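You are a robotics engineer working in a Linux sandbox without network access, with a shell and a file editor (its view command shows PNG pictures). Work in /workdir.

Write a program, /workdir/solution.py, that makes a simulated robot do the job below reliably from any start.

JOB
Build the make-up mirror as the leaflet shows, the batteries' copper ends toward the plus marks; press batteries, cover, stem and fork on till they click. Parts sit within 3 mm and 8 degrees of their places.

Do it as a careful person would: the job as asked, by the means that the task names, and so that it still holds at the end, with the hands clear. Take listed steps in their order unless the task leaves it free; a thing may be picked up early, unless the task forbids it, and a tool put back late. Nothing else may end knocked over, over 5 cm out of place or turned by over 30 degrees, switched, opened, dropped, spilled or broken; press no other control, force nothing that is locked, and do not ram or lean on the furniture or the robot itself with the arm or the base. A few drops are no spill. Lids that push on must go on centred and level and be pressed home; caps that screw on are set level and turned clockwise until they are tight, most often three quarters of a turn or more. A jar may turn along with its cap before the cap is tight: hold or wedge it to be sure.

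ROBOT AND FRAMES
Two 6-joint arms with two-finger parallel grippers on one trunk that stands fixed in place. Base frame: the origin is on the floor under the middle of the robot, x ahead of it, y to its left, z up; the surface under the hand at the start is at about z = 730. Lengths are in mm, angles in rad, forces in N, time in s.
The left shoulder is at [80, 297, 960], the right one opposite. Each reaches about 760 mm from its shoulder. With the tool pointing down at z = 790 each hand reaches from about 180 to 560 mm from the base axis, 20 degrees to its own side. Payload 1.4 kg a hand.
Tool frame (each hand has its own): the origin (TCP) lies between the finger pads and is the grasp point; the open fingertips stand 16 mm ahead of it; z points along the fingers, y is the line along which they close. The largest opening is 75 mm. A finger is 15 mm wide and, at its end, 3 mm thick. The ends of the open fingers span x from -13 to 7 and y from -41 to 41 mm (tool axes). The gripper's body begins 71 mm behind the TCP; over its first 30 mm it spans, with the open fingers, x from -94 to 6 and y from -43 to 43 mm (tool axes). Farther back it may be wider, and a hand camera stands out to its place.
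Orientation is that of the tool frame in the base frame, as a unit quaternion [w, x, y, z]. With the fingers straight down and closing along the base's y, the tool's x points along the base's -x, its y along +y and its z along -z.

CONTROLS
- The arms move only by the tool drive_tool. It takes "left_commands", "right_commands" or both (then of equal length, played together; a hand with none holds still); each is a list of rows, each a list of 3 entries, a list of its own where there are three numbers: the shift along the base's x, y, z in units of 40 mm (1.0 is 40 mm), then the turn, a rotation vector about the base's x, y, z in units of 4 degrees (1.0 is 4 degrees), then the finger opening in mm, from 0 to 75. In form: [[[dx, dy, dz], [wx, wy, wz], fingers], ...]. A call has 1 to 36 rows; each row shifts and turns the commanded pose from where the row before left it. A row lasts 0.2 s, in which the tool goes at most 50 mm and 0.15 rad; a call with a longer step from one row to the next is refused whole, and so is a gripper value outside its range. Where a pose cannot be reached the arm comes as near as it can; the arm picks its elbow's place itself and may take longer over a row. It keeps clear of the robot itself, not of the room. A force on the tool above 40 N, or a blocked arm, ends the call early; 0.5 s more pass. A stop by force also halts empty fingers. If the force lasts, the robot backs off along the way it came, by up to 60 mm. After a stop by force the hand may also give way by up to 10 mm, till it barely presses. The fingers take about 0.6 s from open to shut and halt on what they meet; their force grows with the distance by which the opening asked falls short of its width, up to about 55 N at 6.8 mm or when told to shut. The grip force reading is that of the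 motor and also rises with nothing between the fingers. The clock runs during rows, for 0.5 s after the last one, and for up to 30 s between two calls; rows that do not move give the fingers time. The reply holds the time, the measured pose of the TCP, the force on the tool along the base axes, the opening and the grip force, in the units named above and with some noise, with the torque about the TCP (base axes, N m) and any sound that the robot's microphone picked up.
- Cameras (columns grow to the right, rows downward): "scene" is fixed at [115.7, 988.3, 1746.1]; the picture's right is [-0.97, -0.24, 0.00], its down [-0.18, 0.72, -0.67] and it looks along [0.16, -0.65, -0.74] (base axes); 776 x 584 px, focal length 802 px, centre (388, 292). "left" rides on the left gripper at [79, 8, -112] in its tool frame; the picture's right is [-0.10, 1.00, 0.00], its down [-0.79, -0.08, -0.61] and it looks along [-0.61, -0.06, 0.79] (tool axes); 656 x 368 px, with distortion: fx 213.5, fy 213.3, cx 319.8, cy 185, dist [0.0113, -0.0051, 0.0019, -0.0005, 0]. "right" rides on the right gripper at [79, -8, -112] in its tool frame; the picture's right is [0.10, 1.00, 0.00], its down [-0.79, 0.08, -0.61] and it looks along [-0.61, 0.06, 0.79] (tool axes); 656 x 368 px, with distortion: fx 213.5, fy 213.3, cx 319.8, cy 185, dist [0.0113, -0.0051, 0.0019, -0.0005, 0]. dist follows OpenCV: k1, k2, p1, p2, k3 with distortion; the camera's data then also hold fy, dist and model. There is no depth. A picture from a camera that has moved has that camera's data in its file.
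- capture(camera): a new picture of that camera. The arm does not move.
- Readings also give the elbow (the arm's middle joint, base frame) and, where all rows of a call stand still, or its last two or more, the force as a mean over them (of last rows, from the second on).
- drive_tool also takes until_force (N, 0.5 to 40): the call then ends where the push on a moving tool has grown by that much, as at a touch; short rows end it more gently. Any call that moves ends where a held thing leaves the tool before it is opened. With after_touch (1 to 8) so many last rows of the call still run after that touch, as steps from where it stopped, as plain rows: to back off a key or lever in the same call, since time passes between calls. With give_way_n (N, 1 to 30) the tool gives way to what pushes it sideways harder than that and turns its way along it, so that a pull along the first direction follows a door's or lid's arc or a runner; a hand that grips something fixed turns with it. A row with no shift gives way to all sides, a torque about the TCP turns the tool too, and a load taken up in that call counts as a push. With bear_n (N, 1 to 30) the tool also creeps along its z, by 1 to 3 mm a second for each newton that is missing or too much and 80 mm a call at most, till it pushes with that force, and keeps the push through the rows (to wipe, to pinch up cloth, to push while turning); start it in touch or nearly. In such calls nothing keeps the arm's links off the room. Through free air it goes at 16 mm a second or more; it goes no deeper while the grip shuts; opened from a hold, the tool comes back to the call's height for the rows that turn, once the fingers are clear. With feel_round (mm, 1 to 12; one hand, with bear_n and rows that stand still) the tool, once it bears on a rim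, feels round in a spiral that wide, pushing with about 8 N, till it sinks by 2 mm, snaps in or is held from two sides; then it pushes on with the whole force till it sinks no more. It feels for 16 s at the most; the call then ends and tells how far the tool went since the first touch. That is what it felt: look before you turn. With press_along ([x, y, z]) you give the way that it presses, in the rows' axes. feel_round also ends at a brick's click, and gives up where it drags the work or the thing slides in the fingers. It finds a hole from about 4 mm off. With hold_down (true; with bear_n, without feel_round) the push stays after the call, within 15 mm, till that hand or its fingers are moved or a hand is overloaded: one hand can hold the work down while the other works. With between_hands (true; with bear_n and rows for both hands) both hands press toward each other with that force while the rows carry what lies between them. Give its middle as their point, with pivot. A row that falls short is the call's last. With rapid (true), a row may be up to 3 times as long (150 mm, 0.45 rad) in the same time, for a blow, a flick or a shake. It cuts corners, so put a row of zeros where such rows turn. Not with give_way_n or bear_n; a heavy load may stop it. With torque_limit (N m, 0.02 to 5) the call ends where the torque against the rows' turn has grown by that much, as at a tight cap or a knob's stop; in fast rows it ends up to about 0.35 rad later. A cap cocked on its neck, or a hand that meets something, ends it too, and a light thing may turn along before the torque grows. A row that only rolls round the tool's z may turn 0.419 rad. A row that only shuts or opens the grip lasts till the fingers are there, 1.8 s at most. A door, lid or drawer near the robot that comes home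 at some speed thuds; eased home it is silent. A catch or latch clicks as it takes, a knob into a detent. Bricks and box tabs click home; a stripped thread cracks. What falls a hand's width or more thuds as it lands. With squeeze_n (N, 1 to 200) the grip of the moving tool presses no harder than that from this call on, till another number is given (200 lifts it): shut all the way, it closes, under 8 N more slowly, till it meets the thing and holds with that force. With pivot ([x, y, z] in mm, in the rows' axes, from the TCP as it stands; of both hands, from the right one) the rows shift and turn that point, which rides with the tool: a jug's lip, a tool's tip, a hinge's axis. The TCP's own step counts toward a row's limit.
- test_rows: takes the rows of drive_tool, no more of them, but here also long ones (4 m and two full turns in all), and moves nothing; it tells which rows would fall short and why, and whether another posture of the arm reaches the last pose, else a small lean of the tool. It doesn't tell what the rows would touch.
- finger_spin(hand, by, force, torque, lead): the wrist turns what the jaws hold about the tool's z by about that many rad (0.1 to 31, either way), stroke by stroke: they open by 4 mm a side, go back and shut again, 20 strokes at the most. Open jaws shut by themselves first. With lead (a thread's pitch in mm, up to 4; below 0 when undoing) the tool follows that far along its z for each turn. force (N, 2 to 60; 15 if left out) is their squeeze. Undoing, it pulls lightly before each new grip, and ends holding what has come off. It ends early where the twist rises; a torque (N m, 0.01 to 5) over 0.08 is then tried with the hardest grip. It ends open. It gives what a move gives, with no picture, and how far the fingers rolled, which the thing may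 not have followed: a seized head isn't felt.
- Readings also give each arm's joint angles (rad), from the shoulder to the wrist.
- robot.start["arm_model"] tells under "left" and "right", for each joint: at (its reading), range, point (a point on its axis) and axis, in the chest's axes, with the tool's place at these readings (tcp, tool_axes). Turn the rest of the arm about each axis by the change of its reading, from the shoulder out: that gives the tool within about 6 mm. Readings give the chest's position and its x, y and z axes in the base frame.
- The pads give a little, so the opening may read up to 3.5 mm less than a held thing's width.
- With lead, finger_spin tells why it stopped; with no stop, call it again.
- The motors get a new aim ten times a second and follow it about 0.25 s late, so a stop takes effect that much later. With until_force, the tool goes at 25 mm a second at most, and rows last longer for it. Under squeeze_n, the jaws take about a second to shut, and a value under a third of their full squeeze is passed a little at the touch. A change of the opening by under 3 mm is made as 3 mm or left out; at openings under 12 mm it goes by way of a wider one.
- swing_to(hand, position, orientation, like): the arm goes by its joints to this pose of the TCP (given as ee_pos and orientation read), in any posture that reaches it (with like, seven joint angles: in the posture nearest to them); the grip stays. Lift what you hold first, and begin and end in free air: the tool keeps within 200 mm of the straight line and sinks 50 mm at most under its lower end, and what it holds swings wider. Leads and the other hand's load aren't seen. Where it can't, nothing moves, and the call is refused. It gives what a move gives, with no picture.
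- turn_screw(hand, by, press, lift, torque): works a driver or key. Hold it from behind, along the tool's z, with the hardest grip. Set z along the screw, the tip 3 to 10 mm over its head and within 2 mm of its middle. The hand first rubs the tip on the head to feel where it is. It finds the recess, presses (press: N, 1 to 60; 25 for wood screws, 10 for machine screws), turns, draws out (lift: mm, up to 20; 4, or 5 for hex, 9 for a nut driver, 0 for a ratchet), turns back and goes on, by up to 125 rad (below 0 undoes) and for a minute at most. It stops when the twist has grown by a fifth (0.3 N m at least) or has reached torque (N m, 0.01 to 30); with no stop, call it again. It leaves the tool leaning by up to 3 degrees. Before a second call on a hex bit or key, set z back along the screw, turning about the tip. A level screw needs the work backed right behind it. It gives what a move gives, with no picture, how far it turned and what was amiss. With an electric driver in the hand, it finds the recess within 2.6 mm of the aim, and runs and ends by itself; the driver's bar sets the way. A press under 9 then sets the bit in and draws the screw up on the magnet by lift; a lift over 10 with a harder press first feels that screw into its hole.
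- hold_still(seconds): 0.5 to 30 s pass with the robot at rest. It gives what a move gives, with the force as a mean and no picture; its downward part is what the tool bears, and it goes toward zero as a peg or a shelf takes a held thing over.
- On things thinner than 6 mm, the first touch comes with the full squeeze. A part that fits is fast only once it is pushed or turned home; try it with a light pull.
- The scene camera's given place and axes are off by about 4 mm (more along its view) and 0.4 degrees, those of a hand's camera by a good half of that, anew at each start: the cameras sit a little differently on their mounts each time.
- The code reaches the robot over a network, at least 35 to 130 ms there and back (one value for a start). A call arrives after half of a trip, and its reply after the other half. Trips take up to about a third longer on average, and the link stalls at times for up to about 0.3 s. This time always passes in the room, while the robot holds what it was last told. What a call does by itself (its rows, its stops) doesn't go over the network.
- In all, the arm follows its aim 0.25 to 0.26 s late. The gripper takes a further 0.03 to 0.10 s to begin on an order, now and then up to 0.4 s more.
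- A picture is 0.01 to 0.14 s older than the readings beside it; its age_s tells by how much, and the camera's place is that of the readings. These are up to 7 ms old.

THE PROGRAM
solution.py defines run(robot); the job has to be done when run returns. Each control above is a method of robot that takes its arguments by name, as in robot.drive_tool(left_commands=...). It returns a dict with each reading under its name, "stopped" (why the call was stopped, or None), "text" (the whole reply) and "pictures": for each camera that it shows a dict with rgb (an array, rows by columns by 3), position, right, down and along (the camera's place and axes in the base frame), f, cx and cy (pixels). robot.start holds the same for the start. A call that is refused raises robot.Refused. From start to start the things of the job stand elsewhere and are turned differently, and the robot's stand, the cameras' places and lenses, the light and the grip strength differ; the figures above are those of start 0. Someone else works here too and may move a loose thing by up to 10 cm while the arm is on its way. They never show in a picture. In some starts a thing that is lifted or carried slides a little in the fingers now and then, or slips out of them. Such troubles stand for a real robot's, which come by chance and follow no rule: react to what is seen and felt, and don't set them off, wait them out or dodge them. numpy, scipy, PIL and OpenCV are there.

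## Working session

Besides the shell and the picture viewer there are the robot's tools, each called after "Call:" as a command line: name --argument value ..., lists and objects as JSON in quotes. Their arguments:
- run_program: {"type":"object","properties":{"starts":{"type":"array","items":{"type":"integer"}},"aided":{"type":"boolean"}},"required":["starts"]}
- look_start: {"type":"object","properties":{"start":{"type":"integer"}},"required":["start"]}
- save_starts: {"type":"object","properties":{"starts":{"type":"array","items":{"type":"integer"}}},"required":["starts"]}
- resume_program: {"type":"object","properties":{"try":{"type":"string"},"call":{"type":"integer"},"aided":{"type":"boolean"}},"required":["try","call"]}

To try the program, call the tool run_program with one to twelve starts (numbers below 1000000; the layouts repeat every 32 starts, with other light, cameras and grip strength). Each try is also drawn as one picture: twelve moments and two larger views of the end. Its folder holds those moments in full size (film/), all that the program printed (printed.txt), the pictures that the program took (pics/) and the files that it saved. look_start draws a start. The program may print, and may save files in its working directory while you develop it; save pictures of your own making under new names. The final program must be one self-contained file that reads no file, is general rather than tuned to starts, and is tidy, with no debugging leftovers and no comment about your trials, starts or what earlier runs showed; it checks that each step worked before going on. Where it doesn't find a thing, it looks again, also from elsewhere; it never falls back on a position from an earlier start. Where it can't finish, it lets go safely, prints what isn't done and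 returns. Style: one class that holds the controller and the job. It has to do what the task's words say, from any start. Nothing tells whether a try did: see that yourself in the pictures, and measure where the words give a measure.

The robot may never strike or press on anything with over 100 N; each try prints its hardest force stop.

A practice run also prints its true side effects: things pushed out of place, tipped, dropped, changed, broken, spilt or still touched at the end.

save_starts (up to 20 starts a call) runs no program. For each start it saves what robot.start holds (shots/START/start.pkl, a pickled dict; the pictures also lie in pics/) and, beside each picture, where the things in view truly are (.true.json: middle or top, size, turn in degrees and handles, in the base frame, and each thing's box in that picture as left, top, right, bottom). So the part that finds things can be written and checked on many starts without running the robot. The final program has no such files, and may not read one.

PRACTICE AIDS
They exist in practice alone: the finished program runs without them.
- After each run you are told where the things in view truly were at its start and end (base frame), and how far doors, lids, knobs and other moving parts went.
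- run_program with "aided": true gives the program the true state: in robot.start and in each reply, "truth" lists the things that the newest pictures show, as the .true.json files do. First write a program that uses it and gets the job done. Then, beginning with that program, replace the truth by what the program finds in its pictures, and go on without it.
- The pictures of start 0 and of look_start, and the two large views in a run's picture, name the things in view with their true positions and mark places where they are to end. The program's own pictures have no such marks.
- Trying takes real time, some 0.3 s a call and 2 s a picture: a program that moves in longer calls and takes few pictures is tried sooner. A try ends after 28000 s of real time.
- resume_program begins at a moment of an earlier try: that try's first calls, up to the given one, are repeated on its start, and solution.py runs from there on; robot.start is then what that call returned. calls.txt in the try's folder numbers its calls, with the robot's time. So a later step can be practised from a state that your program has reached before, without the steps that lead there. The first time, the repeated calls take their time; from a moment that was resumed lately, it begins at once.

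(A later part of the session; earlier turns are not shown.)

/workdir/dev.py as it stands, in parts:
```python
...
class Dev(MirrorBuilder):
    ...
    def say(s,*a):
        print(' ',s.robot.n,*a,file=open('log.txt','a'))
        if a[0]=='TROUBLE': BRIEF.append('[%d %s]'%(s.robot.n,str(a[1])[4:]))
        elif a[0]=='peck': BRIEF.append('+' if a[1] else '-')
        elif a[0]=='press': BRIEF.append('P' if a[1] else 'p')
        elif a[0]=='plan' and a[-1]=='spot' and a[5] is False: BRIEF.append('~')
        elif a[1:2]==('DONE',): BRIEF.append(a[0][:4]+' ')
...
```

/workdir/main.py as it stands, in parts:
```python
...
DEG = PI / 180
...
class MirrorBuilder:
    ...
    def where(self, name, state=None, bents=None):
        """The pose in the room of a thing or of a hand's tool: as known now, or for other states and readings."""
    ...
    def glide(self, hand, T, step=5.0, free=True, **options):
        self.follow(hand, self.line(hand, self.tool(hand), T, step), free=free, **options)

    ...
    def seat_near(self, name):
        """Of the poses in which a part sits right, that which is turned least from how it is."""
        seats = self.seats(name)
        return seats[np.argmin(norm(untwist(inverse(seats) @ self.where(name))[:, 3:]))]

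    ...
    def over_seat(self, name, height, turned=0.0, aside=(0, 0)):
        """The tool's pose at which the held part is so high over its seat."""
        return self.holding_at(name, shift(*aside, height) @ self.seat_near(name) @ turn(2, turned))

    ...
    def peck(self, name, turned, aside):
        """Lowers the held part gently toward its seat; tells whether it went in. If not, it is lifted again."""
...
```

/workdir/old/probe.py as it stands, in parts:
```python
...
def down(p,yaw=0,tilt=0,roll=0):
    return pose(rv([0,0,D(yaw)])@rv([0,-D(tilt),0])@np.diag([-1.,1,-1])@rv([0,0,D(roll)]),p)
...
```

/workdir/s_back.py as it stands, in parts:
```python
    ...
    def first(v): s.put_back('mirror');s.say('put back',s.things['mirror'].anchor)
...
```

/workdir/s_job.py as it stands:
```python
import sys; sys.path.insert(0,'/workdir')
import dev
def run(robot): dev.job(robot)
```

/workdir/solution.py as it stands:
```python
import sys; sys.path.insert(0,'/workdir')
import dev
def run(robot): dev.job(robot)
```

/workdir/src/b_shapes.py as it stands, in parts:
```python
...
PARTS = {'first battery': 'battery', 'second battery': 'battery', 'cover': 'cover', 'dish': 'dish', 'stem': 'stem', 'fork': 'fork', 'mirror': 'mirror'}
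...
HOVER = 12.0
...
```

```bash
cd /workdir && cat src/d_motion.py
```

```text
# What is learnt about the robot and the room as the job goes on, as one vector with its covariance: for each arm the
# error of its foot, of its joints' zeros and of its camera's mount, and a stray error of the joints that fades as they
# move; then how far the board, the base and each part lie from where they were first put down in the model.
FOOT, ZERO, MOUNT, STRAY = ({h: slice(24 * i + 6 * k, 24 * i + 6 * k + 6) for i, h in enumerate(HANDS)} for k in range(4))
PLACE = {name: slice(48 + 6 * i, 54 + 6 * i) for i, name in enumerate(('board', 'base', *PARTS))}
STRAY_SPREAD = np.array([0.08, 0.06, 0.06, 0.11, 0.1, 0.1]) * DEG
ARM_GUESS = np.r_[0, 0, 0, 0, -0.9 * DEG, 0, 0, 0.3 * DEG, np.zeros(16)]
ARM_ROOT = np.diag(np.r_[3, 4, 2, np.array([0.25, 0.4, 0.1, 2.2, 0.4, 0.5, 2.8, 1.6, 2.8]) * DEG, 1.7, 1.7, 2.2, [0.2 * DEG] * 3, STRAY_SPREAD])
ARM_ROOT[[0, 2, 5, 6], [9, 9, 6, 5]] = 9.5, -1.8, -2.2 * DEG, 0.5 * DEG

# What keeps each arm from its orders, beside friction, is learnt apart: a standing error of each joint and the weight in the hand.
TRAIL_SPREAD = np.r_[np.array([0.06, 0.2, 0.15, 0.12, 0.1, 0.06]) * DEG, 0]
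TRAIL_NOISE = np.array([0.2, 0.24, 0.3, 0.28, 0.16, 0.18]) * DEG
NUDGES = np.transpose(grid(*[np.array([0, -0.4, 0.4, -0.75, 0.75, -1.2, 1.2]) * DEG] * 6))


def spread(place, angle):
    """A spread for each of a pose's six values, from mm and degrees; each may be one number or three."""
    return np.r_[place + np.zeros(3), angle * np.full(3, DEG)]


# How far a part may slide in the fingers, in the tool's axes, and how far a thing may be shoved and still be followed.
SLIDE = spread((4, 0.3, 4), (1, 10, 1))
SHOVE = {'board': spread((7, 7, 0), (0, 0, 1.5)), 'base': spread((7, 7, 0), (0, 0, 10)), 'mirror': spread((2, 2, 4), (4, 4, 3)),
         'part': spread((7, 7, 2), (4, 4, 10))}

# How far even a good fit in one picture may be off.
BLUR = {'board': spread(0.4, 0.08), 'base': spread((0.15, 0.15, 0.3), 0.1)}


class Failure(Exception):
    """A step did not work out."""


class MirrorBuilder:
    """The controller and the job."""

    def __init__(self, robot):
        self.robot = robot
        self.reply = robot.start
        self.random = np.random.default_rng(0)
        self.state = np.r_[ARM_GUESS, ARM_GUESS, np.zeros(6 * len(PLACE))]
        self.doubt = np.zeros((len(self.state),) * 2)
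        self.doubt[:24, :24] = self.doubt[24:48, 24:48] = ARM_ROOT @ ARM_ROOT.T
        self.commanded = {h: self.read_pose(h) for h in HANDS}
        self.order = {h: backward(h, self.commanded[h]) for h in HANDS}
        self.trail = {h: np.zeros(7) for h in HANDS}
        self.trail_doubt = {h: np.diag(TRAIL_SPREAD ** 2) for h in HANDS}
        self.last_seen_at = {h: self.motors(h) for h in HANDS}
        self.opening = {h: 75.0 for h in HANDS}
        self.grips = {kind: grips(kind) for kind in ALIKE}
        self.things = {}
        self.lost, self.done, self.adrift = set(), set(), set()
        self.hold, self.taken_at, self.taken_from, self.failed_holds = None, None, None, []
        self.heard_click, self.finishing_tries = False, 0
        self.board_was, self.draws = None, 0
        self.seat_of = {'first battery': ('base', shift(-64, 13, 33)), 'second battery': ('base', shift(-64, -13, 33)),
                        'cover': ('base', shift(-64, 0, 22)), 'dish': ('base', shift(64, 0, 22)), 'stem': ('base', shift(z=22)),
                        'fork': ('stem', shift(z=84)), 'mirror': ('fork', shift(z=88))}
        self.put('stand', 'stand', np.eye(4))
        self.mount = {}
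        for h in HANDS:
            picture = robot.capture(camera=h)['pictures'][h]
            axes = Rotation.from_matrix(np.array([picture[k] for k in ('right', 'down', 'along')]).T)
            self.mount[h] = inverse(self.commanded[h]) @ pose(axes.as_matrix(), picture['position'])

    # ------------------------------------------------------------ where the arms are

    def read_pose(self, hand):
        w, x, y, z = self.reply[hand + '_orientation']
        return pose(Rotation.from_quat([x, y, z, w]).as_matrix(), self.reply[hand + '_ee_pos'])

    def motors(self, hand):
        """The joint readings, refined by the reading of the tool's place, which has more digits."""
        q = joints_from_reading(hand, self.reply[hand + '_joint angles'])
        at = forward(hand, q)[:3, 3]
        J = jacobian(hand, q, at)[:3]
        return q + J.T @ np.linalg.solve(J @ J.T + 2e4 * np.eye(3), self.reply[hand + '_ee_pos'] - at)

    def gap(self, hand):
        return self.reply[hand + '_finger_gap']

    def bent(self, hand):
        """The motors' angles with what the joints give beyond them."""
        q = self.motors(hand)
        return q - flex(STIFFNESS * (self.order[hand] - q) - burden(hand, q))

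    def misreading(self, hand, bent, state=None):
        """How far the joints truly stand beyond such readings."""
        state = self.state if state is None else state
        return warp(hand, bent, state[..., FOOT[hand]]) + state[..., ZERO[hand]] + state[..., STRAY[hand]]

    def posture(self, hand, bent=None, state=None):
        """The true angles of the joints: now, or for other readings and states."""
        bent = self.bent(hand) if bent is None else bent
        return bent + self.misreading(hand, bent, state)

    def reading(self, hand, q, rounds=8):
        """What the joints read in the true postures q."""
        bent = q
        for _ in range(rounds):
            bent = q - self.misreading(hand, within_range(bent))
        return bent

    def leeway(self, hand, q):
        """How far the nearest joint is from its limit, in truth or as read; negative beyond it."""
        room = leeway(q)
        near = (room > -0.1) & (room < 0.3)
        if near.any():
            room[near] = np.minimum(room[near], leeway(self.reading(hand, q[near], 2)))
        return room

    def tool(self, hand):
        return forward(hand, self.posture(hand))

    def eye(self, hand, state=None):
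        """The camera's pose in the tool's frame."""
        return self.mount[hand] @ twist((self.state if state is None else state)[..., MOUNT[hand]])

    # ------------------------------------------------------------ where the things are

    def put(self, name, kind, T, doubt=None, anchor=None, frame=None):
        """Starts afresh on a thing's pose, with a doubt as for looseness. It rides on its anchor, a hand or a thing."""
        self.things[name] = Record(kind=kind, anchor=anchor, home=inverse(self.where(anchor)) @ T)
        if name in PLACE:
            at = PLACE[name]
            self.state[at] = self.doubt[at, :] = self.doubt[:, at] = 0
            self.loosen(name, doubt, frame)

    def looseness(self, name, doubt, frame=None):
        """The covariance of a thing's moving by about so much along and about the axes of a frame, or the room's at its middle."""
        T = self.where(name)
        frame = shift(*middle_of(self.things[name].kind, T)) if frame is None else frame
        root = untwist(inverse(T) @ frame @ twist(np.diag(doubt) * 1e-3) @ inverse(frame) @ T).T * 1e3
        return root @ root.T

    def loosen(self, name, doubt, frame=None):
        self.doubt[PLACE[name], PLACE[name]] += self.looseness(name, doubt, frame)

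    def reckon_moved(self, name, R):
        """Takes a thing to be turned, or shifted a little, by R in its own frame from how it was known."""
        at, axes = PLACE[name], np.kron(np.eye(2), R[:3, :3])
        self.things[name].home = self.things[name].home @ R
        self.state[at], self.doubt[at] = self.state[at] @ axes, axes.T @ self.doubt[at]
        self.doubt[:, at] = self.doubt[:, at] @ axes

    def where(self, name, state=None, bents=None):
        """The pose in the room of a thing or of a hand's tool: as known now, or for other states and readings."""
        state = self.state if state is None else state
        if name is None:
            return np.eye(4)
        if name in HANDS:
            return forward(name, self.posture(name, bents and bents[name], state))
        return self.where(self.things[name].anchor, state, bents) @ self.on_anchor(name, state)

    def on_anchor(self, name, state=None):
        home = self.things[name].home
        return home @ twist((self.state if state is None else state)[..., PLACE[name]]) if name in PLACE else home

    def held(self, hand):
        """The name of what the hand holds, or None."""
        return next((name for name, thing in self.things.items() if thing.anchor == hand), None)

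    def in_hand(self, name):
        return name in map(self.held, HANDS)

    def known(self, name):
        """Whether a thing's place is known, and that of all it rides on."""
        return name not in self.things or name not in self.lost and self.known(self.things[name].anchor)

    def scenery(self, *but):
        """The shapes and poses of the things that are not in a hand, by name."""
        return {name: (SHAPES[t.kind], self.where(name)) for name, t in self.things.items() if t.anchor not in HANDS and name not in but}

    def floor(self, *but):
        """The relief of all things whose place is known."""
        return relief([thing for name, thing in self.scenery(*but).items() if self.known(name)])

    # ------------------------------------------------------------ keeping clear

    def load(self, hand):
        """The balls that ride on the tool: the hand's own, and points on what it holds."""
        name = self.held(hand)
        if name is None:
            return hand_balls(hand, self.opening[hand])
        return np.vstack([hand_balls(hand, self.gap(hand)), surface_balls(self.things[name].kind, self.on_anchor(name))])

    def clearance(self, hand, q, on_tool=None, scenery=None, alone=False, cap=35.0, give=0.0):
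        """For each posture, how far the arm is from the table and the board (lowered by give), from the things,
        from its own shoulder and, unless alone, from the other arm."""
        on_tool = self.load(hand) if on_tool is None else on_tool
        centres, radii = arm_balls(hand, q, on_tool)
        least = np.minimum((centres[..., 2] - radii).min(-1) - TABLE + give, cap)
        for name, (shape, T) in (self.scenery() if scenery is None else scenery).items():
            T = shift(z=-give) @ T if name == 'board' else T
            corners = carry(T, shape.corners)
            near = ((centres > corners.min(0) - cap - radii[:, None]) & (centres < corners.max(0) + cap + radii[:, None])).all(-1)
            i, j = np.nonzero(near & (np.arange(len(radii)) > 0))
            local = carry(inverse(T), centres[i, j])
            near = np.maximum(local - shape.high, shape.low - local).max(1) - radii[j] < least[i]
            np.minimum.at(least, i[near], distance(shape, local[near]) - radii[j[near]])
        close = fenced(centres, radii) < least + 25
        if close.any():
            least[close] = np.minimum(least[close], fenced(*arm_balls(hand, self.reading(hand, q[close], 1), on_tool)))
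        few = np.flatnonzero((radii > 12) | (np.arange(len(radii)) % 7 == 0))
        low, outer = few[few < len(ARM_BALLS[1])], few[few >= len(ARM_BALLS[1]) + len(ARM_BALLS[2])]
        apart = norm(centres[:, low, None] - centres[:, None, outer]) - radii[low, None] - radii[outer]
        least = np.minimum(least, np.where(apart < 0, apart, cap).min((1, 2)))
        if not alone:
            other = other_hand(hand)
            theirs, their_radii = arm_balls(other, self.posture(other), self.load(other))
            for k in np.flatnonzero((their_radii > 12) | (np.arange(len(theirs)) % 7 == 0)):
                least = np.minimum(least, (norm(centres[:, few] - theirs[k]) - radii[few]).min(-1) - their_radii[k] - 25)
        return least

    def between(self, hand, a, b, step=35.0):
        """Postures from a (left out) to b, such that the tool goes at most about so far from one to the next."""
        T = forward(hand, a + np.linspace(0, 1, 13)[:, None] * (b - a))
        d = untwist(inverse(T[:-1]) @ T[1:])
        count = int(np.ceil(max(norm(d[:, :3]).max(), norm(d[:, 3:]).max() * 320, 0.01) * 12 / step))
        return a + np.linspace(0, 1, count + 1)[1:, None] * (b - a)

    def route(self, hand, goal, tries=50):
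        """Postures by way of which the arm gets to the goal with room to spare, or None. Ways are grown from both ends."""
        on_tool, scenery, margin = self.load(hand), self.scenery(), 28.0
        ends = np.array([self.posture(hand), goal])
        room, tips = self.clearance(hand, ends), forward(hand, ends)[:, :3, 3]

        def roomy(q):
            away = norm(forward(hand, q)[:, None, :3, 3] - tips)
            return self.clearance(hand, q, on_tool, scenery) >= np.minimum(margin, (room - 2 + margin / 140 * away).min(1))

        def free(a, b):
            path = self.between(hand, a, b, 20)
            return roomy(path[::-4]).all() and roomy(path).all()

        def shortened(way):
            k = next(k for k in range(len(way) - 1, 0, -1) if k == 1 or free(way[0], way[k]))
            return [way[k]] + (shortened(way[k:]) if k < len(way) - 1 else [])

        if room[1] < 0 or self.leeway(hand, ends)[1] < -0.12:
            return None
        if free(*ends):
            return [goal]
        trees = [[ends[0]]], [[ends[1]]]
        for attempt in range(tries):
            side = attempt % 2
            way = trees[side][self.random.integers(len(trees[side]))]
            T, by = forward(hand, way[-1]), self.random.uniform(0, 1, (3, 40))
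            vias = np.vstack([backward(hand, shift(z=120 * by[0]) @ T @ shift(z=-80 * by[1])),
                              way[-1] + by[0, :, None] * (HIGH - way[-1]) * (0, 1, 1, 0, 0, 0) + 0.4 * by[2, :, None] * self.random.normal(size=(40, 6))])
            vias = np.clip(vias, LOWEST, HIGHEST)
            merit = self.clearance(hand, vias, on_tool, scenery, cap=90.0) - 15 * (norm(vias - way[-1]) + norm(vias - ends[1 - side]))
            via = next((v for v in vias[np.argsort(-merit)[:48:6]] if free(way[-1], v)), None)
            if via is not None:
                trees[side].append(way + [via])
                for other in sorted(trees[1 - side], key=lambda w: -forward(hand, w[-1])[2, 3] + 50 * norm(w[-1] - via))[:4]:
                    if free(via, other[-1]):
                        return shortened((way + [via] + other[::-1])[::1 - 2 * side])
            if attempt > 8:
                margin = max(8.0, margin - 0.8)
        return None

    # ------------------------------------------------------------ moving

    def send(self, hand, orders, opening=None, rest=1, **options):
        """Sends these angles to the motors, one set a row, and on the way a new opening; tells whether all rows ran."""
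        if hand in self.adrift:
            self.take_over(hand)
        rows = []
        for k, goal in enumerate(list(orders) + [None] * rest):
            if opening is not None and k >= len(orders) // 3:
                self.opening[hand] = float(np.clip(opening, 0, 75))
            goal = self.order[hand] if goal is None else within_range(goal)
            for q in self.between(hand, self.order[hand], goal, 45):
                T, last = forward(hand, q), self.commanded[hand]
                turned = Rotation.from_matrix(T[:3, :3] @ last[:3, :3].T).as_rotvec()
                rows.append([((T[:3, 3] - last[:3, 3]) / 40).tolist(), (turned / (4 * DEG)).tolist(), self.opening[hand]])
                self.order[hand], self.commanded[hand] = q, T
        for k in range(0, len(rows), 36):
            self.reply = self.robot.drive_tool(**{hand + '_commands': rows[k:k + 36]}, **options)
            self.heard_click |= 'snap' in self.reply['text']
            if self.reply['stopped'] or 'short by' in self.reply['text']:
                for each in HANDS if self.reply['stopped'] else [hand]:
                    self.adrift.add(each)
                    self.take_over(each)
                if self.held(hand):
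                    self.check_grip(self.held(hand))
                return False
        return True

    def take_over(self, hand):
        """After rows that did not run as told, makes the pose that the tool has now its commanded one."""
        self.commanded[hand], self.order[hand] = self.read_pose(hand), backward(hand, self.read_pose(hand))
        with suppress(self.robot.Refused):
            self.reply = self.robot.swing_to(hand=hand, position=self.reply[hand + '_ee_pos'], orientation=self.reply[hand + '_orientation'],
                                             like=self.reply[hand + '_joint angles'])
            self.adrift.discard(hand)

    def leaning(self, hand, q, point):
        """How far the motors have to be told beyond the posture q for the point to push down with one newton."""
        return -jacobian(hand, q, point)[2] / STIFFNESS

    def trailing(self, hand, q):
        """The matrix that turns what is learnt of an arm into how far its joints stay behind their orders in the posture q."""
        name = self.held(hand)
        load = middle_of(self.things[name].kind, forward(hand, q) @ self.on_anchor(name)) if name else None
        return np.c_[np.eye(6), -self.leaning(hand, q, load) if name else np.zeros(6)]

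    def order_for(self, hand, q, heading):
        """What the motors have to be told for the joints to come to rest at q, each from the side that its heading gives."""
        torques = burden(hand, q)
        lag = (FRICTION + LOAD_FRICTION * np.abs(torques)) * heading + self.trailing(hand, q) @ self.trail[hand]
        return self.reading(hand, q) + flex(STIFFNESS * lag - torques) + lag

    def follow(self, hand, path, opening=None, free=False, **options):
        """Follows the postures of a path. If it runs slowly through free air, it teaches how the joints trail."""
        start = turned = last = self.posture(hand)
        heading, orders = np.zeros(6), []
        for q in path:
            moves = np.abs(q - last) > 0.15 * DEG
            turned = np.where(moves & (np.sign(q - last) != heading), last, turned)
            heading, last = np.where(moves, np.sign(q - last), heading), np.where(moves, q, last)
            orders.append(self.order_for(hand, np.where(heading, q, start), heading))
        if not self.send(hand, orders, opening, **options):
            raise Failure('the %s arm was held up' % hand)
        now, doubt = self.posture(hand), self.trail_doubt[hand]
        doubt += np.diag(np.square(TRAIL_SPREAD)) * min(0.01 + 0.3 * norm(now - start), 0.3)
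        ran = free & ((now - turned) * heading > 0.25 * DEG) & ((last - turned) * heading > 0.5 * DEG)
        H, error = self.trailing(hand, now)[ran], (path[-1] - now)[ran]
        cover = H @ doubt @ H.T + np.diag(TRAIL_NOISE[ran] ** 2)
        gain, limit = doubt @ H.T @ np.linalg.inv(cover), 2.5 * np.sqrt(np.diag(cover))
        self.trail[hand] += gain @ np.clip(error, -limit, limit)
        doubt -= gain @ H @ doubt

    def line(self, hand, start, goal, step):
        """The postures on the tool's straight way from one pose (left out) to another."""
        d = untwist(inverse(start) @ goal)
        count = int(max(norm(d[:3]), 200 * norm(d[3:])) / step) + 1
        return backward(hand, start @ twist(np.linspace(0, 1, count + 1)[1:, None] * d))

    def glide(self, hand, T, step=5.0, free=True, **options):
        self.follow(hand, self.line(hand, self.tool(hand), T, step), free=free, **options)

    def trim(self, hand, goal, frame, within):
        """Corrects the tool's pose until the origin of a frame in the room, carried along from the goal, is within so much
        along its axes. A joint that moves at all jumps, so only those are moved that are worth their scatter."""
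        for _ in range(4):
            q, now = self.posture(hand), self.tool(hand) @ inverse(goal) @ frame
            error = untwist(inverse(now) @ frame) / spread(within, 2)
            if norm(error[:3]) < 1:
                break
            J = np.kron(np.eye(2), frame[:3, :3].T) @ jacobian(hand, q, now[:3, 3]) / spread(within, 2)[:, None]
            costs = norm(NUDGES @ J.T - error) ** 2 + (NUDGES != 0) @ (norm(J.T) * TRAIL_NOISE) ** 2
            self.follow(hand, [q + 1.15 * NUDGES[np.argmin(costs)]])

    def reach(self, hand, goal, opening=None, tries=50):
        """Moves an arm to a posture if there is a free way; tells whether there was."""
        way = self.route(hand, goal, tries)
        if way:
            stops = [self.posture(hand)] + way
            path = np.vstack(stops[:1] + [self.between(hand, a, b, 18 if self.held(hand) else 35) for a, b in zip(stops, way)])
            self.follow(hand, np.vstack([path[1:-1], self.between(hand, path[-2], goal, 12)]), opening)
        return bool(way)

    def travel(self, hand, goal, opening=None):
        """Moves an arm to a posture, with the other taken out of its way."""
        self.park(other_hand(hand))
        if not self.reach(hand, goal, opening, 60):
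            raise Failure('no free way for the %s arm' % hand)

    def park(self, hand):
        """Takes an arm out of the other's way."""
        goal = HIGH + (0.75 if hand == 'left' else -0.75, 0, 0, 0, 0, 0)
        if np.abs(self.posture(hand) - goal).max() > 0.1:
            self.reach(hand, goal)
```

```bash
cd /workdir && cat > t96.py <<'E'
"""drift of each peck's descent, and whether it repeats"""
import glob,re,sys,numpy as np,collections
np.set_printoptions(precision=2,suppress=True)
pairs=[];first=collections.defaultdict(list);counts=collections.defaultdict(list)
for r in sorted(f for p in sys.argv[1:] for f in glob.glob('runs/%s*'%p)):
    try: L=open(r+'/log.txt').read().split('\n')
    except Exception: continue
    cur=[]
    for l in L:
        if ' peck ' in l:
            v=[np.array(list(map(float,x.split()))) for x in re.findall(r'\(([^)]*)\)',l)]
            cur.append((v[0],v[1],'True' in l))
        elif 'DONE' in l or 'TROUBLE' in l:
            n=l.split()[1] if 'DONE' in l else l.split()[3]
            if cur:
                counts[n].append(len(cur))
                first[n]+=[(*(b-a)[:2],np.hypot(*b[:2]),ok) for a,b,ok in cur]
                pairs+=[np.r_[(x[1]-x[0])[:2],(y[1]-y[0])[:2],x[1][:2],y[1][:2]] for x,y in zip(cur,cur[1:])]
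            cur=[]
P=np.array(pairs);print(len(P),'corr drift',np.corrcoef(P[:,:2].ravel(),P[:,2:4].ravel())[0,1],'slope',np.polyfit(P[:,:2].ravel(),P[:,2:4].ravel(),1),'landing slope',np.polyfit(P[:,4:6].ravel(),P[:,6:8].ravel(),1))
for n,v in first.items():
    v=np.array(v);print(n,len(v),'rms drift',np.sqrt((v[:,:2]**2).mean(0)),'ok by landing',[(a,'%d/%d'%(v[(v[:,2]>=a)&(v[:,2]<b),3].sum(),((v[:,2]>=a)&(v[:,2]<b)).sum())) for a,b in((0,1),(1,1.5),(1.5,2),(2,3),(3,99))],dict(sorted(collections.Counter(counts[n]).items())))
E
python t96.py 05
```

```text
49 corr drift 0.46103803768595625 slope [0.35 0.17] landing slope [0.35 0.01]
first 53 rms drift [1.24 0.83] ok by landing [(0, '36/36'), (1, '11/11'), (1.5, '3/3'), (2, '2/2'), (3, '0/1')] {1: 51, 2: 1}
second 50 rms drift [0.92 0.99] ok by landing [(0, '35/35'), (1, '6/6'), (1.5, '7/7'), (2, '1/1'), (3, '1/1')] {1: 50}
cover 58 rms drift [1.04 1.1 ] ok by landing [(0, '31/31'), (1, '10/10'), (1.5, '8/8'), (2, '1/3'), (3, '0/6')] {1: 44, 2: 4, 3: 2}
dish 51 rms drift [0.9  1.06] ok by landing [(0, '27/27'), (1, '11/11'), (1.5, '8/8'), (2, '3/3'), (3, '1/2')] {1: 49, 2: 1}
stem 71 rms drift [1.06 1.04] ok by landing [(0, '35/47'), (1, '8/13'), (1.5, '4/4'), (2, '2/3'), (3, '0/4')] {1: 41, 2: 1, 3: 2, 4: 4, 6: 1}
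fork 65 rms drift [0.99 1.23] ok by landing [(0, '29/32'), (1, '10/11'), (1.5, '4/8'), (2, '6/11'), (3, '0/3')] {1: 47, 2: 2, 7: 2}
mirror 52 rms drift [0.87 0.91] ok by landing [(0, '24/25'), (1, '16/16'), (1.5, '7/7'), (2, '3/4'), (3, '0/0')] {1: 46, 2: 3}
```

```bash
cd /workdir && cat src/f_plan.py; grep -B6 -A10 'no free way' runs/058_start177/log.txt | cut -c1-160
```

```text
    # ------------------------------------------------------------ planning

    def seats(self, name):
        """The poses in which a part sits right."""
        on, place = self.seat_of[name]
        return self.where(on) @ place @ ALIKE[PARTS[name]]

    def strain(self, hand, tools, lift):
        """A cost for tool poses, by their tilt and by the joints' leeway there, when lifted and when drawn back."""
        back, slack = (25, 0.075) if self.held(hand) else (BACK, 0.04)
        stops = np.stack([tools, shift(z=lift) @ tools, tools @ shift(z=-back)])
        room = self.leeway(hand, backward(hand, stops)).min(0) + slack
        tilt = np.arccos(np.clip(-tools[..., 2, 2], -1, 1))
        return np.where(room > 0, 0.8 * tilt ** 2 + 0.06 / (np.abs(room) + 0.04), np.inf)

    def crowding(self, hand, tools, openings, lift, scenery):
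        """A cost for tool poses by how near they bring the empty hand to the things around. Its body strays more than its fingers."""
        room, body_room = np.full(len(tools), 9.0), np.full(len(tools), 12.0)
        for opening in np.unique(openings):
            balls = hand_balls(hand, opening)
            for stop in (*tools @ shift(z=-steps(0, BACK, 15))[:, None], shift(z=lift) @ tools):
                i = (openings == opening) & (room > 1)
                q = backward(hand, stop[i])
                room[i] = np.minimum(room[i], self.clearance(hand, q, balls, scenery, True, 9.0, 4.0))
                body_room[i] = np.minimum(body_room[i], self.clearance(hand, q, balls[balls[:, 3] > 0], scenery, True, 12.0, 4.0))
        return np.where(room > 1, 4 / np.maximum(room, 1) - 4 / 9 + 0.2 * (12 - body_room), np.inf)

    def sunk(self, name, tools, openings):
        """How far the tools have to be drawn back from a part so that the open fingertips stay just off the ground."""
        x, side, out = grid((-3, 7), (-1, 1), (0, 2.5))
        tips = np.stack(np.broadcast_arrays(x, side * (openings[..., None] / 2 + out), 16.0), -1)
        tips = carry(tools, tips)
        short = (ground(self.floor(name), tips) + 0.6 - tips[..., 2]).max(-1)
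        return np.maximum(short, 0) / np.maximum(-tools[..., 2, 2], 0.2)

    def cheapest(self, hand, tools, openings, costs, lift, scenery):
        """Of each row of tool poses the cheapest that has room: its cost with strain and crowding, and its column."""
        tries = np.full(costs.shape, np.inf)
        ok = np.isfinite(costs)
        tries[ok] = costs[ok] + in_batches(lambda batch: self.strain(hand, batch, lift), tools[ok])
        best, columns = np.full(len(tools), np.inf), np.zeros(len(tools), int)
        for rank, column in enumerate(np.argsort(tries, 1).T[:30]):
            if rank >= 8 and np.isfinite(best).sum() >= min(len(best), 10):
                break
            bounds = tries[np.arange(len(column)), column]
            i = np.flatnonzero(bounds < np.minimum(best - 0.3, best.min() + 2.5))
            j = column[i]
            total = bounds[i] + self.crowding(hand, tools[i, j], openings[i, j], lift, scenery)
            columns[i], best[i] = np.where(total < best[i], j, columns[i]), np.minimum(total, best[i])
        return best, columns

    def picks(self, hand, name, T, holds, slants=None):
        """The ways to take a part that has the pose T: holds with their costs, and the tool's pose and opening for each.
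        With slants, the fingers may also come at it aslant, so that it turns to them as they shut."""
        kind = PARTS[name]
        roll, yaw, shy, more = grid(*(slants or (0, 0)), (0, 2.5) if slants else 0, HANDLING[kind].take * np.array([1, 0.6, 0.35]))
        depths, openings = holds['depth'][:, None], np.minimum(holds['width'][:, None] + np.rint(more), 75)
        pinched = holds['pose'][:, None] @ shift(z=depths)
        if slants is SLANTS['mirror']:
            pinched = pose((turn(2, yaw * DEG) @ pinched)[..., :3, :3], pinched[..., :3, 3])
            tools = T @ turn(0, roll * DEG - np.clip(np.arctan2(*T[2, 1:3]), -0.2, 0.2)) @ pinched @ shift(z=-depths)
        else:
            tools = T @ pinched @ turn(0, roll * DEG) @ turn(2, yaw * DEG) @ shift(z=-depths)
        back = np.maximum(self.sunk(name, tools, openings), shy)
        tools = tools @ shift(z=-back)
        costs = holds['cost'][:, None] + 0.07 * np.hypot(roll, yaw) + 1.2 * (1 - more / more.max())
        costs = costs + (kind == 'mirror') * np.maximum(np.abs(yaw) - 3, 0) ** 2 / 4 + 0.1 * shy + 0.15 * np.maximum(depths + back - 11, 0) ** 2
        eyes = (tools @ shift(z=-BACK / 2) @ self.eye(hand))[..., :3, 3]
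        costs += 1.5 * screened(SHAPES['stand'], eyes.reshape(-1, 3), middle_of(kind, T), 8.0).reshape(costs.shape)
        for failed in self.failed_holds:
            costs += 2.0 * (failed.hand == hand) * (norm(untwist(inverse(failed.tool) @ tools) / spread(15, 25)) < 1)
        scenery = self.scenery(name)
        if kind != 'dish':
            scenery[name] = SHAPES[kind], T
        costs, j = self.cheapest(hand, tools, openings, np.where(depths + back < 14, costs, np.inf), HANDLING[kind].frees, scenery)
        i = np.flatnonzero(np.isfinite(costs))
        holds = holds[i]
        holds['cost'], holds['pose'] = costs[i], holds['pose'] @ shift(z=-back[i, j[i]])
        return Record(hand=hand, holds=holds, tools=tools[i, j[i]], openings=openings[i, j[i]])

    def placings(self, hand, name, places, holds, seated):
        """For each hold, the cost of letting the part go at the best of the places, and which place that is."""
        how = HANDLING[PARTS[name]]
        tools = shift(z=2.5 * bool(self.held(hand))) @ places[None] @ holds['pose'][:, None]
        openings = np.minimum(holds['width'] + how.leave, 75)[:, None] + np.zeros(len(places))
        fine = holds['seats'][:, None] if seated else self.sunk(name, tools, openings) < 0.8
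        awkward = 1.5 * ramp((tools @ self.eye(hand))[..., 2, 2], -0.5, 0) if seated else 8 * norm(untwist(inverse(places[0]) @ places)[:, 3:])
        if seated and name in MISHOLDS and not self.held(hand):
            for in_part, in_tool in MISHOLDS[name]:
                awkward += np.isinf(self.strain(hand, places[None] @ in_part @ holds['pose'][:, None] @ in_tool, how.rim))
        return self.cheapest(hand, tools, openings, np.where(fine, holds['cost'][:, None] + awkward, np.inf),
                             how.rim + HOVER if seated else HOVER, self.scenery(name))

    def spots(self, name, count=600):
        """Poses in which the part can be set down on the board, away from all else."""
        kind, draw = PARTS[name], self.random.uniform
        rests = np.array([rest for rest, _ in RESTS[kind]])[self.random.integers(len(RESTS[kind]), size=count)]
        if kind in ('battery', 'stem'):
            rolls = turn(0, draw(-1, 1, count) * (0.9 if kind == 'battery' else PI) * (np.abs(rests[:, 2, 3]) > 1))
            rests = shift(z=rests[:, 2, 3]) @ rolls @ shift(z=-rests[:, 2, 3]) @ rests
        spots = self.where('board') @ shift(draw(-290, 290, count), draw(-125, 125, count)) @ turn(2, draw(0, 2 * PI, count)) @ rests
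        points = carry(spots, surface_balls(kind, np.eye(4))[:, :3])
        free = (np.abs(carry(inverse(self.where('board')), points)[..., :2]) < (320, 140)).all((1, 2))
        for shape, T in self.scenery(name, 'board').values():
            free[free] = distance(shape, carry(inverse(T), points[free])).min(1) > 18
        return spots[free]

    def best_move(self, name, starts, places, seated):
        moves = [Record(cost=np.inf)]
        for start in starts:
            if len(start.holds):
                costs, where = self.placings(start.hand, name, places, start.holds, seated)
                k = np.argmin(costs)
                moves.append(Record(cost=costs[k], hand=start.hand, hold=start.holds[k], tool=start.tools[k], opening=start.openings[k],
                                    goal=places[where[k]], seated=seated))
        return min(moves, key=lambda m: m.cost)

    def best_detour(self, name, starts):
        """The best move to a spot from which the part is easier to seat."""
        grips, spots, ends = self.grips[PARTS[name]], self.spots(name), {}
        for hand in HANDS:
            costs = self.placings(hand, name, self.seats(name), grips, True)[0]
            ends[hand] = grips[np.isfinite(costs)]
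            ends[hand]['cost'] = costs[np.isfinite(costs)]

        def guess(hand, holds):
            holds = holds[np.argsort(holds['cost'] + self.random.exponential(3.0, len(holds)))[:120]]
            tools = spots[:, None] @ holds['pose']
            costs = self.strain(hand, tools, HOVER) + holds['cost'] + 3.0 * (self.sunk(name, tools, holds['width'] + 10) > 1.5)
            return costs.min(1, initial=99.0)

        guesses = np.min([guess(s.hand, s.holds) for s in starts], 0) + np.min([guess(h, ends[h]) for h in HANDS], 0)
        moves = [Record(cost=np.inf)]
        for spot in spots[np.argsort(guesses)[:8]]:
            moves.append(self.best_move(name, starts, tipped(PARTS[name], spot), False))
            moves[-1].cost += DETOUR + min(self.picks(h, name, spot, ends[h]).holds['cost'].min(initial=30.0) for h in HANDS if len(ends[h]))
        return min(moves, key=lambda m: m.cost)

    def plan_move(self, name):
        """The best next move of a part: with which hand and hold, and whether to its seat or to a spot on the way there."""
        kind, holder = PARTS[name], self.things[name].anchor
        best = Record(cost=np.inf)
        if kind == 'battery' and holder not in HANDS:
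            self.reckon_moved(name, turn(0, -np.arctan2(*self.where(name)[2, 1:3])))
        for slants in (None, SLANTS[kind]):
            if holder in HANDS:
                holds = np.array([self.hold])
                holds['pose'], holds['cost'] = inverse(self.on_anchor(name)), 0
                starts = [Record(hand=holder, holds=holds, tools=[None], openings=[None])]
            else:
                starts = [self.picks(h, name, self.where(name), self.grips[kind], slants) for h in HANDS]
            best = min(best, self.best_move(name, starts, self.seats(name), True), key=lambda m: m.cost)
            if best.cost > DETOUR + 1.2 and kind != 'mirror' and any(len(s.holds) for s in starts):
                best = min(best, self.best_detour(name, starts), key=lambda m: m.cost)
            if best.cost < 6:
                break
        return best

    def board_gone(self):
        """How far the board's middle is from where it was found."""
        return norm((self.where('board') - self.board_was)[:2, 3])

    def best_swing(self, name, cost):
        """By how many degrees the board's end is best swung nearer, if moving a part would cost so much as it lies."""
        racked = norm((self.where('mirror') - self.where('board') @ RACKED)[:3, 3]) < 8
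        if cost < (3.5 if name == 'mirror' else 12.5) or not racked or self.draws > 2 or self.board_gone() > MOST_DRAWN - 6:
            return 0
        home, costs = self.things['board'].home, {0: cost}
        for swing in (3, 5, 7, 8):
            self.things['board'].home = home @ swung(swing)
            costs[swing] = self.plan_move(name).cost + 1.2 + 0.2 * swing
        self.things['board'].home = home
        return min(costs, key=costs.get)
  164 plan stem r w18 tilt False 12 cost 3.9 spot
  172 plan stem l w18 tilt 45 50 cost 3.0 seat
  194 peck True t0(-0.0 -0.6 21.5) (0.4 -0.1 8.9) (-0.6 0.4 1.9)
  199 press True 4 21N[-0.3 -0.6 -1.4]
  201 stem DONE  t=434
  201 plan fork r w10 tilt 39 50 cost 5.0 spot
  201 TROUBLE no free way for the right arm
  201 plan fork l w10 tilt 39 50 cost 5.2 spot
  211 plan fork l w10 tilt False 47 cost 3.7 spot
   212 TEXT ['stopped in row 7 (left hand): the held thing left the tool; the commanded pose is now the measured one']
  214 TROUBLE the fork slipped out of the fingers
  220 spot fork True [527.6  85.4 752.7]
  220 plan fork l w10 tilt 27 50 cost 4.4 spot
  228 plan fork l w10 tilt False 50 cost 3.8 spot
  236 plan fork r w10 tilt 20 20 cost 1.3 seat
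  257 peck True t1(0.3 -0.3 22.7) (-0.8 -0.3 9.9) j(-0.6 -0.8 5.2) (-0.6 0.2 2.5)
  271 press True 3 17N[-0.6  1.  -2.5]
```

```bash
cd /workdir && ./ed <<'E'
@@ src/b_shapes.py
<<<<
# By how many degrees the stem is turned at each try to set it on its peg: pictures hardly show how its square socket lies.
STEM_TURNS = (0, 0, 5, -5, 0, 9, -9)
====
# By how many degrees a part is turned at each try to seat it: pictures hardly show how the stem's square ends lie.
TRIED_TURNS = dict.fromkeys(PARTS, (0,) * 7) | {'stem': (0, 0, 5, -5, 0, 9, -9), 'fork': (0, 0, 2, -2, 0, 3, -3)}
>>>>
@@ src/g_hand.py
<<<<
        """Lowers the held part gently toward its seat; tells whether it went in. If not, it is lifted again."""
====
        """Lowers the held part gently toward its seat, and lifts it again unless it goes in.
        Tells whether it did, and how far aside it came down."""
>>>>
<<<<
        for force, below in ((2.5, how.rim + 5)
====
        landed = (self.where(name) - self.seat_near(name))[:2, 3]
        for force, below in ((2.5, how.rim + 5)
>>>>
<<<<
                return True
        self.glide(hand, self.over_seat(name, how.rim + HOVER), free=False)
        return False
====
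                return True, landed
        self.glide(hand, self.over_seat(name, how.rim + HOVER), free=False)
        return False, landed
>>>>
<<<<
        support, watched = self.support(name), False
====
        support, watched, aim = self.support(name), False, np.zeros(2)
>>>>
<<<<
enumerate(STEM_TURNS):
====
enumerate(TRIED_TURNS[name]):
>>>>
<<<<
            if self.peck(name, turned * DEG * (name == 'stem'), self.random.normal(size=2) * 0.25 * attempt):
                return True
====
            went_in, landed = self.peck(name, turned * DEG, aim + self.random.normal(size=2) * 0.2 * attempt)
            if went_in:
                return True
            aim = np.clip(aim - 0.4 * np.clip(landed, -3, 3), -3, 3)
>>>>
@@ dev.py
<<<<
        s.say('peck',r,*t[1:None if r else -1]);return r
====
        s.say('peck',r[0],*t[1:None if r[0] else -1]);return r
>>>>
E
python --version; grep -n "|=\|| {" main.py | head; cp s_job.py solution.py; echo '058_start175/ck_189.pkl 058_start176/ck_203.pkl' > resume.txt; ls runs/058_start176/ck_2*
```

```text
Python 3.13.15
460:TRIED_TURNS = dict.fromkeys(PARTS, (0,) * 7) | {'stem': (0, 0, 5, -5, 0, 9, -9), 'fork': (0, 0, 2, -2, 0, 3, -3)}
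1158:            self.heard_click |= 'snap' in self.reply['text']
runs/058_start176/ck_203.pkl
runs/058_start176/ck_277.pkl
runs/058_start176/ck_285.pkl
```

Call:
resume_program --try "058_start175" --call 189 --aided true

```text
start 175: the program ran to its end; ended at 561 s after 66 calls; force stops 0; side effects: none; picture: runs/059_start175/film.png
truly, at the start (base frame, mm): earring dish middle [316.0, -205.0, 752.0], turned -123.0 degrees; round mirror middle [530.0, -161.0, 799.0], turned -92.0 degrees; battery middle [449.0, 253.0, 747.0], turned 157.0 degrees; battery middle [321.0, 135.0, 747.0], turned -65.0 degrees; battery cover middle [588.0, 98.0, 752.0], turned 22.0 degrees; mirror stem middle [478.0, -113.0, 754.0], turned -7.0 degrees; mirror fork middle [587.0, 260.0, 750.0], turned 134.0 degrees
truly, at the end (base frame, mm): earring dish middle [470.0, 2.0, 774.0], turned -11.0 degrees; round mirror middle [471.0, 66.0, 934.0], turned -91.0 degrees; battery cover middle [473.0, 130.0, 774.0], turned -92.0 degrees; mirror stem middle [471.0, 66.0, 812.0], turned 89.0 degrees; mirror fork middle [471.0, 66.0, 896.0], turned 89.0 degrees
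+Pfork +mirr dish  real 347 cpu 12
```

Call:
resume_program --try "058_start176" --call 203 --aided true

```text
start 176: the program ran to its end; ended at 574 s after 70 calls; force stops 0; side effects: none; picture: runs/060_start176/film.png
truly, at the start (base frame, mm): earring dish middle [440.0, -376.0, 752.0], turned 67.0 degrees; round mirror middle [557.0, -344.0, 799.0], turned -92.0 degrees; battery middle [363.0, 128.0, 747.0], turned -97.0 degrees; battery middle [366.0, -9.0, 747.0], turned -66.0 degrees; battery cover middle [636.0, -91.0, 751.0], turned -174.0 degrees; mirror stem middle [356.0, -334.0, 754.0], turned 165.0 degrees; mirror fork middle [563.0, 168.0, 751.0], turned 159.0 degrees
truly, at the end (base frame, mm): earring dish middle [500.0, -181.0, 774.0], turned 81.0 degrees; round mirror middle [502.0, -115.0, 934.0], turned -92.0 degrees; battery cover middle [505.0, -52.0, 774.0], turned -92.0 degrees; mirror stem middle [502.0, -116.0, 812.0], turned -90.0 degrees; mirror fork middle [502.0, -116.0, 896.0], turned 88.0 degrees
+Pfork +mirr dish  real 388 cpu 12
```

Call:
run_program --starts '[207,208,179,181,182,183,184,185]' --aided true

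```text
start 207: the program ran to its end; ended at 552 s after 256 calls; force stops 0; side effects: none; picture: runs/061_start207/film.png
truly, at the start (base frame, mm): earring dish middle [316.0, -205.0, 752.0], turned -123.0 degrees; round mirror middle [530.0, -161.0, 799.0], turned -92.0 degrees; battery middle [449.0, 253.0, 747.0], turned 157.0 degrees; battery middle [321.0, 135.0, 747.0], turned -65.0 degrees; battery cover middle [588.0, 98.0, 752.0], turned 22.0 degrees; mirror stem middle [478.0, -113.0, 754.0], turned -7.0 degrees; mirror fork middle [587.0, 260.0, 750.0], turned 134.0 degrees; mirror base middle [471.0, 66.0, 758.0], turned -92.0 degrees; blue work board middle [451.0, 67.0, 766.0], turned -92.0 degrees
truly, at the end (base frame, mm): earring dish middle [469.0, 2.0, 774.0], turned 149.0 degrees; round mirror middle [471.0, 67.0, 934.0], turned -92.0 degrees; battery cover middle [473.0, 130.0, 774.0], turned -92.0 degrees; mirror stem middle [471.0, 66.0, 812.0], turned 88.0 degrees; mirror fork middle [471.0, 66.0, 896.0], turned 88.0 degrees
+Pfirs +Pseco +Pcove +dish +Pstem ~+Pfork +mirr dish  real 1248 cpu 50

start 208: the program ran to its end; ended at 526 s after 255 calls; force stops 0; side effects: none; picture: runs/061_start208/film.png
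truly, at the start (base frame, mm): earring dish middle [440.0, -376.0, 752.0], turned 67.0 degrees; round mirror middle [558.0, -343.0, 799.0], turned -92.0 degrees; battery middle [363.0, 128.0, 747.0], turned -97.0 degrees; battery middle [366.0, -9.0, 747.0], turned -66.0 degrees; battery cover middle [636.0, -91.0, 751.0], turned -174.0 degrees; mirror stem middle [357.0, -334.0, 754.0], turned 167.0 degrees; mirror fork middle [563.0, 168.0, 751.0], turned 159.0 degrees; mirror base middle [502.0, -116.0, 758.0], turned -92.0 degrees; blue work board middle [482.0, -115.0, 766.0], turned -92.0 degrees
truly, at the end (base frame, mm): earring dish middle [500.0, -181.0, 774.0], turned 68.0 degrees; round mirror middle [502.0, -116.0, 934.0], turned -93.0 degrees; battery cover middle [505.0, -52.0, 774.0], turned -92.0 degrees; mirror stem middle [502.0, -116.0, 812.0], turned -93.0 degrees; mirror fork middle [502.0, -116.0, 896.0], turned 87.0 degrees
~+Pfirs +Pseco +Pcove +dish +Pstem +Pfork +mirr dish  real 1232 cpu 48

start 179: the program ran to its end; ended at 624 s after 296 calls; force stops 0; side effects: none; picture: runs/061_start179/film.png
truly, at the start (base frame, mm): earring dish middle [586.0, -283.0, 752.0], turned 13.0 degrees; round mirror middle [533.0, -234.0, 799.0], turned -96.0 degrees; battery middle [288.0, 186.0, 737.0], turned -44.0 degrees; battery middle [443.0, 307.0, 747.0], turned -63.0 degrees; battery cover middle [646.0, 83.0, 748.0], turned 93.0 degrees; mirror stem middle [487.0, -153.0, 754.0], turned -69.0 degrees; mirror fork middle [560.0, 258.0, 751.0], turned -59.0 degrees
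truly, at the end (base frame, mm): earring dish middle [484.0, -67.0, 774.0], turned 63.0 degrees; round mirror middle [490.0, -3.0, 934.0], turned -95.0 degrees; battery cover middle [496.0, 60.0, 774.0], turned 84.0 degrees; mirror stem middle [490.0, -4.0, 812.0], turned -95.0 degrees; mirror fork middle [490.0, -4.0, 896.0], turned 85.0 degrees
+Pfirs +Pseco -+Pcove +dish +Pstem ~[183 fork slipped out of the fingers][198 fork slipped out of the fingers]~+Pfork +mirr dish  real 1412 cpu 65

start 181: the program ran to its end; ended at 550 s after 258 calls; force stops 0; side effects: none; picture: runs/061_start181/film.png
truly, at the start (base frame, mm): earring dish middle [403.0, -436.0, 752.0], turned -98.0 degrees; round mirror middle [544.0, -365.0, 799.0], turned -95.0 degrees; battery middle [547.0, 15.0, 747.0], turned -94.0 degrees; battery middle [631.0, 41.0, 747.0], turned -10.0 degrees; battery cover middle [349.0, -42.0, 752.0], turned -170.0 degrees; mirror stem middle [440.0, -265.0, 754.0], turned -74.0 degrees; mirror fork middle [326.0, 101.0, 745.0], turned 44.0 degrees
truly, at the end (base frame, mm): earring dish middle [493.0, -198.0, 774.0], turned -85.0 degrees; round mirror middle [498.0, -134.0, 934.0], turned -95.0 degrees; battery cover middle [504.0, -71.0, 774.0], turned -95.0 degrees; mirror stem middle [498.0, -135.0, 812.0], turned -95.0 degrees; mirror fork middle [498.0, -135.0, 896.0], turned 85.0 degrees
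+Pfirs +Pseco +Pcove +dish ~+Pstem +Pfork +mirr dish  real 1253 cpu 52

start 182: the program ran to its end; ended at 615 s after 277 calls; force stops 0; side effects: none; picture: runs/061_start182/film.png
truly, at the start (base frame, mm): earring dish middle [263.0, -206.0, 752.0], turned 175.0 degrees; round mirror middle [477.0, -158.0, 799.0], turned -91.0 degrees; battery middle [330.0, 357.0, 747.0], turned 150.0 degrees; battery middle [309.0, 206.0, 747.0], turned 34.0 degrees; battery cover middle [241.0, 81.0, 751.0], turned 43.0 degrees; mirror stem middle [276.0, 3.0, 754.0], turned 58.0 degrees; mirror fork middle [518.0, 256.0, 751.0], turned -125.0 degrees; mirror base middle [414.0, 68.0, 758.0], turned -91.0 degrees; blue work board middle [394.0, 68.0, 766.0], turned -91.0 degrees
truly, at the end (base frame, mm): earring dish middle [414.0, 4.0, 774.0], turned -103.0 degrees; round mirror middle [414.0, 67.0, 934.0], turned -91.0 degrees; battery cover middle [415.0, 132.0, 774.0], turned -91.0 degrees; mirror stem middle [414.0, 68.0, 812.0], turned 178.0 degrees; mirror fork middle [414.0, 68.0, 896.0], turned 89.0 degrees
[46 first battery is not where it was]+Pfirs +Pseco +Pcove +dish ~+Pstem ~+Pfork +mirr dish  real 1370 cpu 68

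start 183: the program ran to its end; ended at 539 s after 246 calls; force stops 0; side effects: none; picture: runs/061_start183/film.png
truly, at the start (base frame, mm): earring dish middle [387.0, -309.0, 752.0], turned -135.0 degrees; round mirror middle [469.0, -270.0, 799.0], turned -89.0 degrees; battery middle [370.0, 105.0, 747.0], turned -67.0 degrees; battery middle [532.0, 234.0, 744.0], turned -162.0 degrees; battery cover middle [264.0, 20.0, 752.0], turned 6.0 degrees; mirror stem middle [382.0, -233.0, 754.0], turned 99.0 degrees; mirror fork middle [408.0, 261.0, 749.0], turned 74.0 degrees; mirror base middle [399.0, -47.0, 758.0], turned -89.0 degrees; blue work board middle [379.0, -47.0, 766.0], turned -89.0 degrees
truly, at the end (base frame, mm): earring dish middle [401.0, -111.0, 774.0], turned 59.0 degrees; round mirror middle [399.0, -46.0, 934.0], turned -89.0 degrees; battery cover middle [398.0, 18.0, 774.0], turned -89.0 degrees; mirror stem middle [399.0, -46.0, 812.0], turned -178.0 degrees; mirror fork middle [399.0, -46.0, 896.0], turned 92.0 degrees
~+Pfirs +Pseco +Pcove +dish +Pstem +Pfork +mirr dish  real 1251 cpu 52

start 184: the program ran to its end; ended at 771 s after 364 calls; force stops 0; side effects: none; picture: runs/061_start184/film.png
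truly, at the start (base frame, mm): earring dish middle [422.0, -402.0, 752.0], turned 10.0 degrees; round mirror middle [579.0, -325.0, 799.0], turned -92.0 degrees; battery middle [462.0, 44.0, 747.0], turned 39.0 degrees; battery middle [526.0, 102.0, 747.0], turned -132.0 degrees; battery cover middle [441.0, 216.0, 752.0], turned 32.0 degrees; mirror stem middle [331.0, -160.0, 749.0], turned -168.0 degrees; mirror fork middle [674.0, 132.0, 744.0], turned -65.0 degrees; mirror base middle [521.0, -98.0, 758.0], turned -92.0 degrees; blue work board middle [501.0, -97.0, 766.0], turned -92.0 degrees
truly, at the end (base frame, mm): earring dish middle [485.0, -172.0, 774.0], turned 23.0 degrees; round mirror middle [492.0, -109.0, 934.0], turned -97.0 degrees; battery cover middle [500.0, -45.0, 774.0], turned -96.0 degrees; mirror stem middle [493.0, -109.0, 812.0], turned 174.0 degrees; mirror fork middle [493.0, -109.0, 896.0], turned 83.0 degrees
+Pfirs [69 second battery is not where it was]+Pseco --+Pcove [161 dish slipped out of the fingers]+dish +Pstem [235 fork slipped out of the fingers]~+Pfork D+mirr dish  real 1814 cpu 74

start 185: the program ran to its end; ended at 652 s after 289 calls; force stops 0; side effects: none; picture: runs/061_start185/film.png
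truly, at the start (base frame, mm): earring dish middle [319.0, -212.0, 748.0], turned 142.0 degrees; round mirror middle [564.0, -169.0, 799.0], turned -87.0 degrees; battery middle [343.0, 323.0, 747.0], turned -39.0 degrees; battery middle [644.0, 282.0, 737.0], turned -140.0 degrees; battery cover middle [302.0, 121.0, 750.0], turned -160.0 degrees; mirror stem middle [645.0, -119.0, 749.0], turned -1.0 degrees; mirror fork middle [612.0, 191.0, 749.0], turned -178.0 degrees; mirror base middle [487.0, 52.0, 758.0], turned -87.0 degrees; blue work board middle [467.0, 51.0, 766.0], turned -87.0 degrees
truly, at the end (base frame, mm): earring dish middle [490.0, -12.0, 774.0], turned -99.0 degrees; round mirror middle [487.0, 53.0, 934.0], turned -86.0 degrees; battery cover middle [484.0, 116.0, 774.0], turned 93.0 degrees; mirror stem middle [487.0, 52.0, 812.0], turned 94.0 degrees; mirror fork middle [487.0, 52.0, 896.0], turned 93.0 degrees
~[68 first battery slipped out of the fingers]+Pfirs +Pseco +Pcove +dish ~+Pstem +Pfork +mirr dish  real 1481 cpu 67
```

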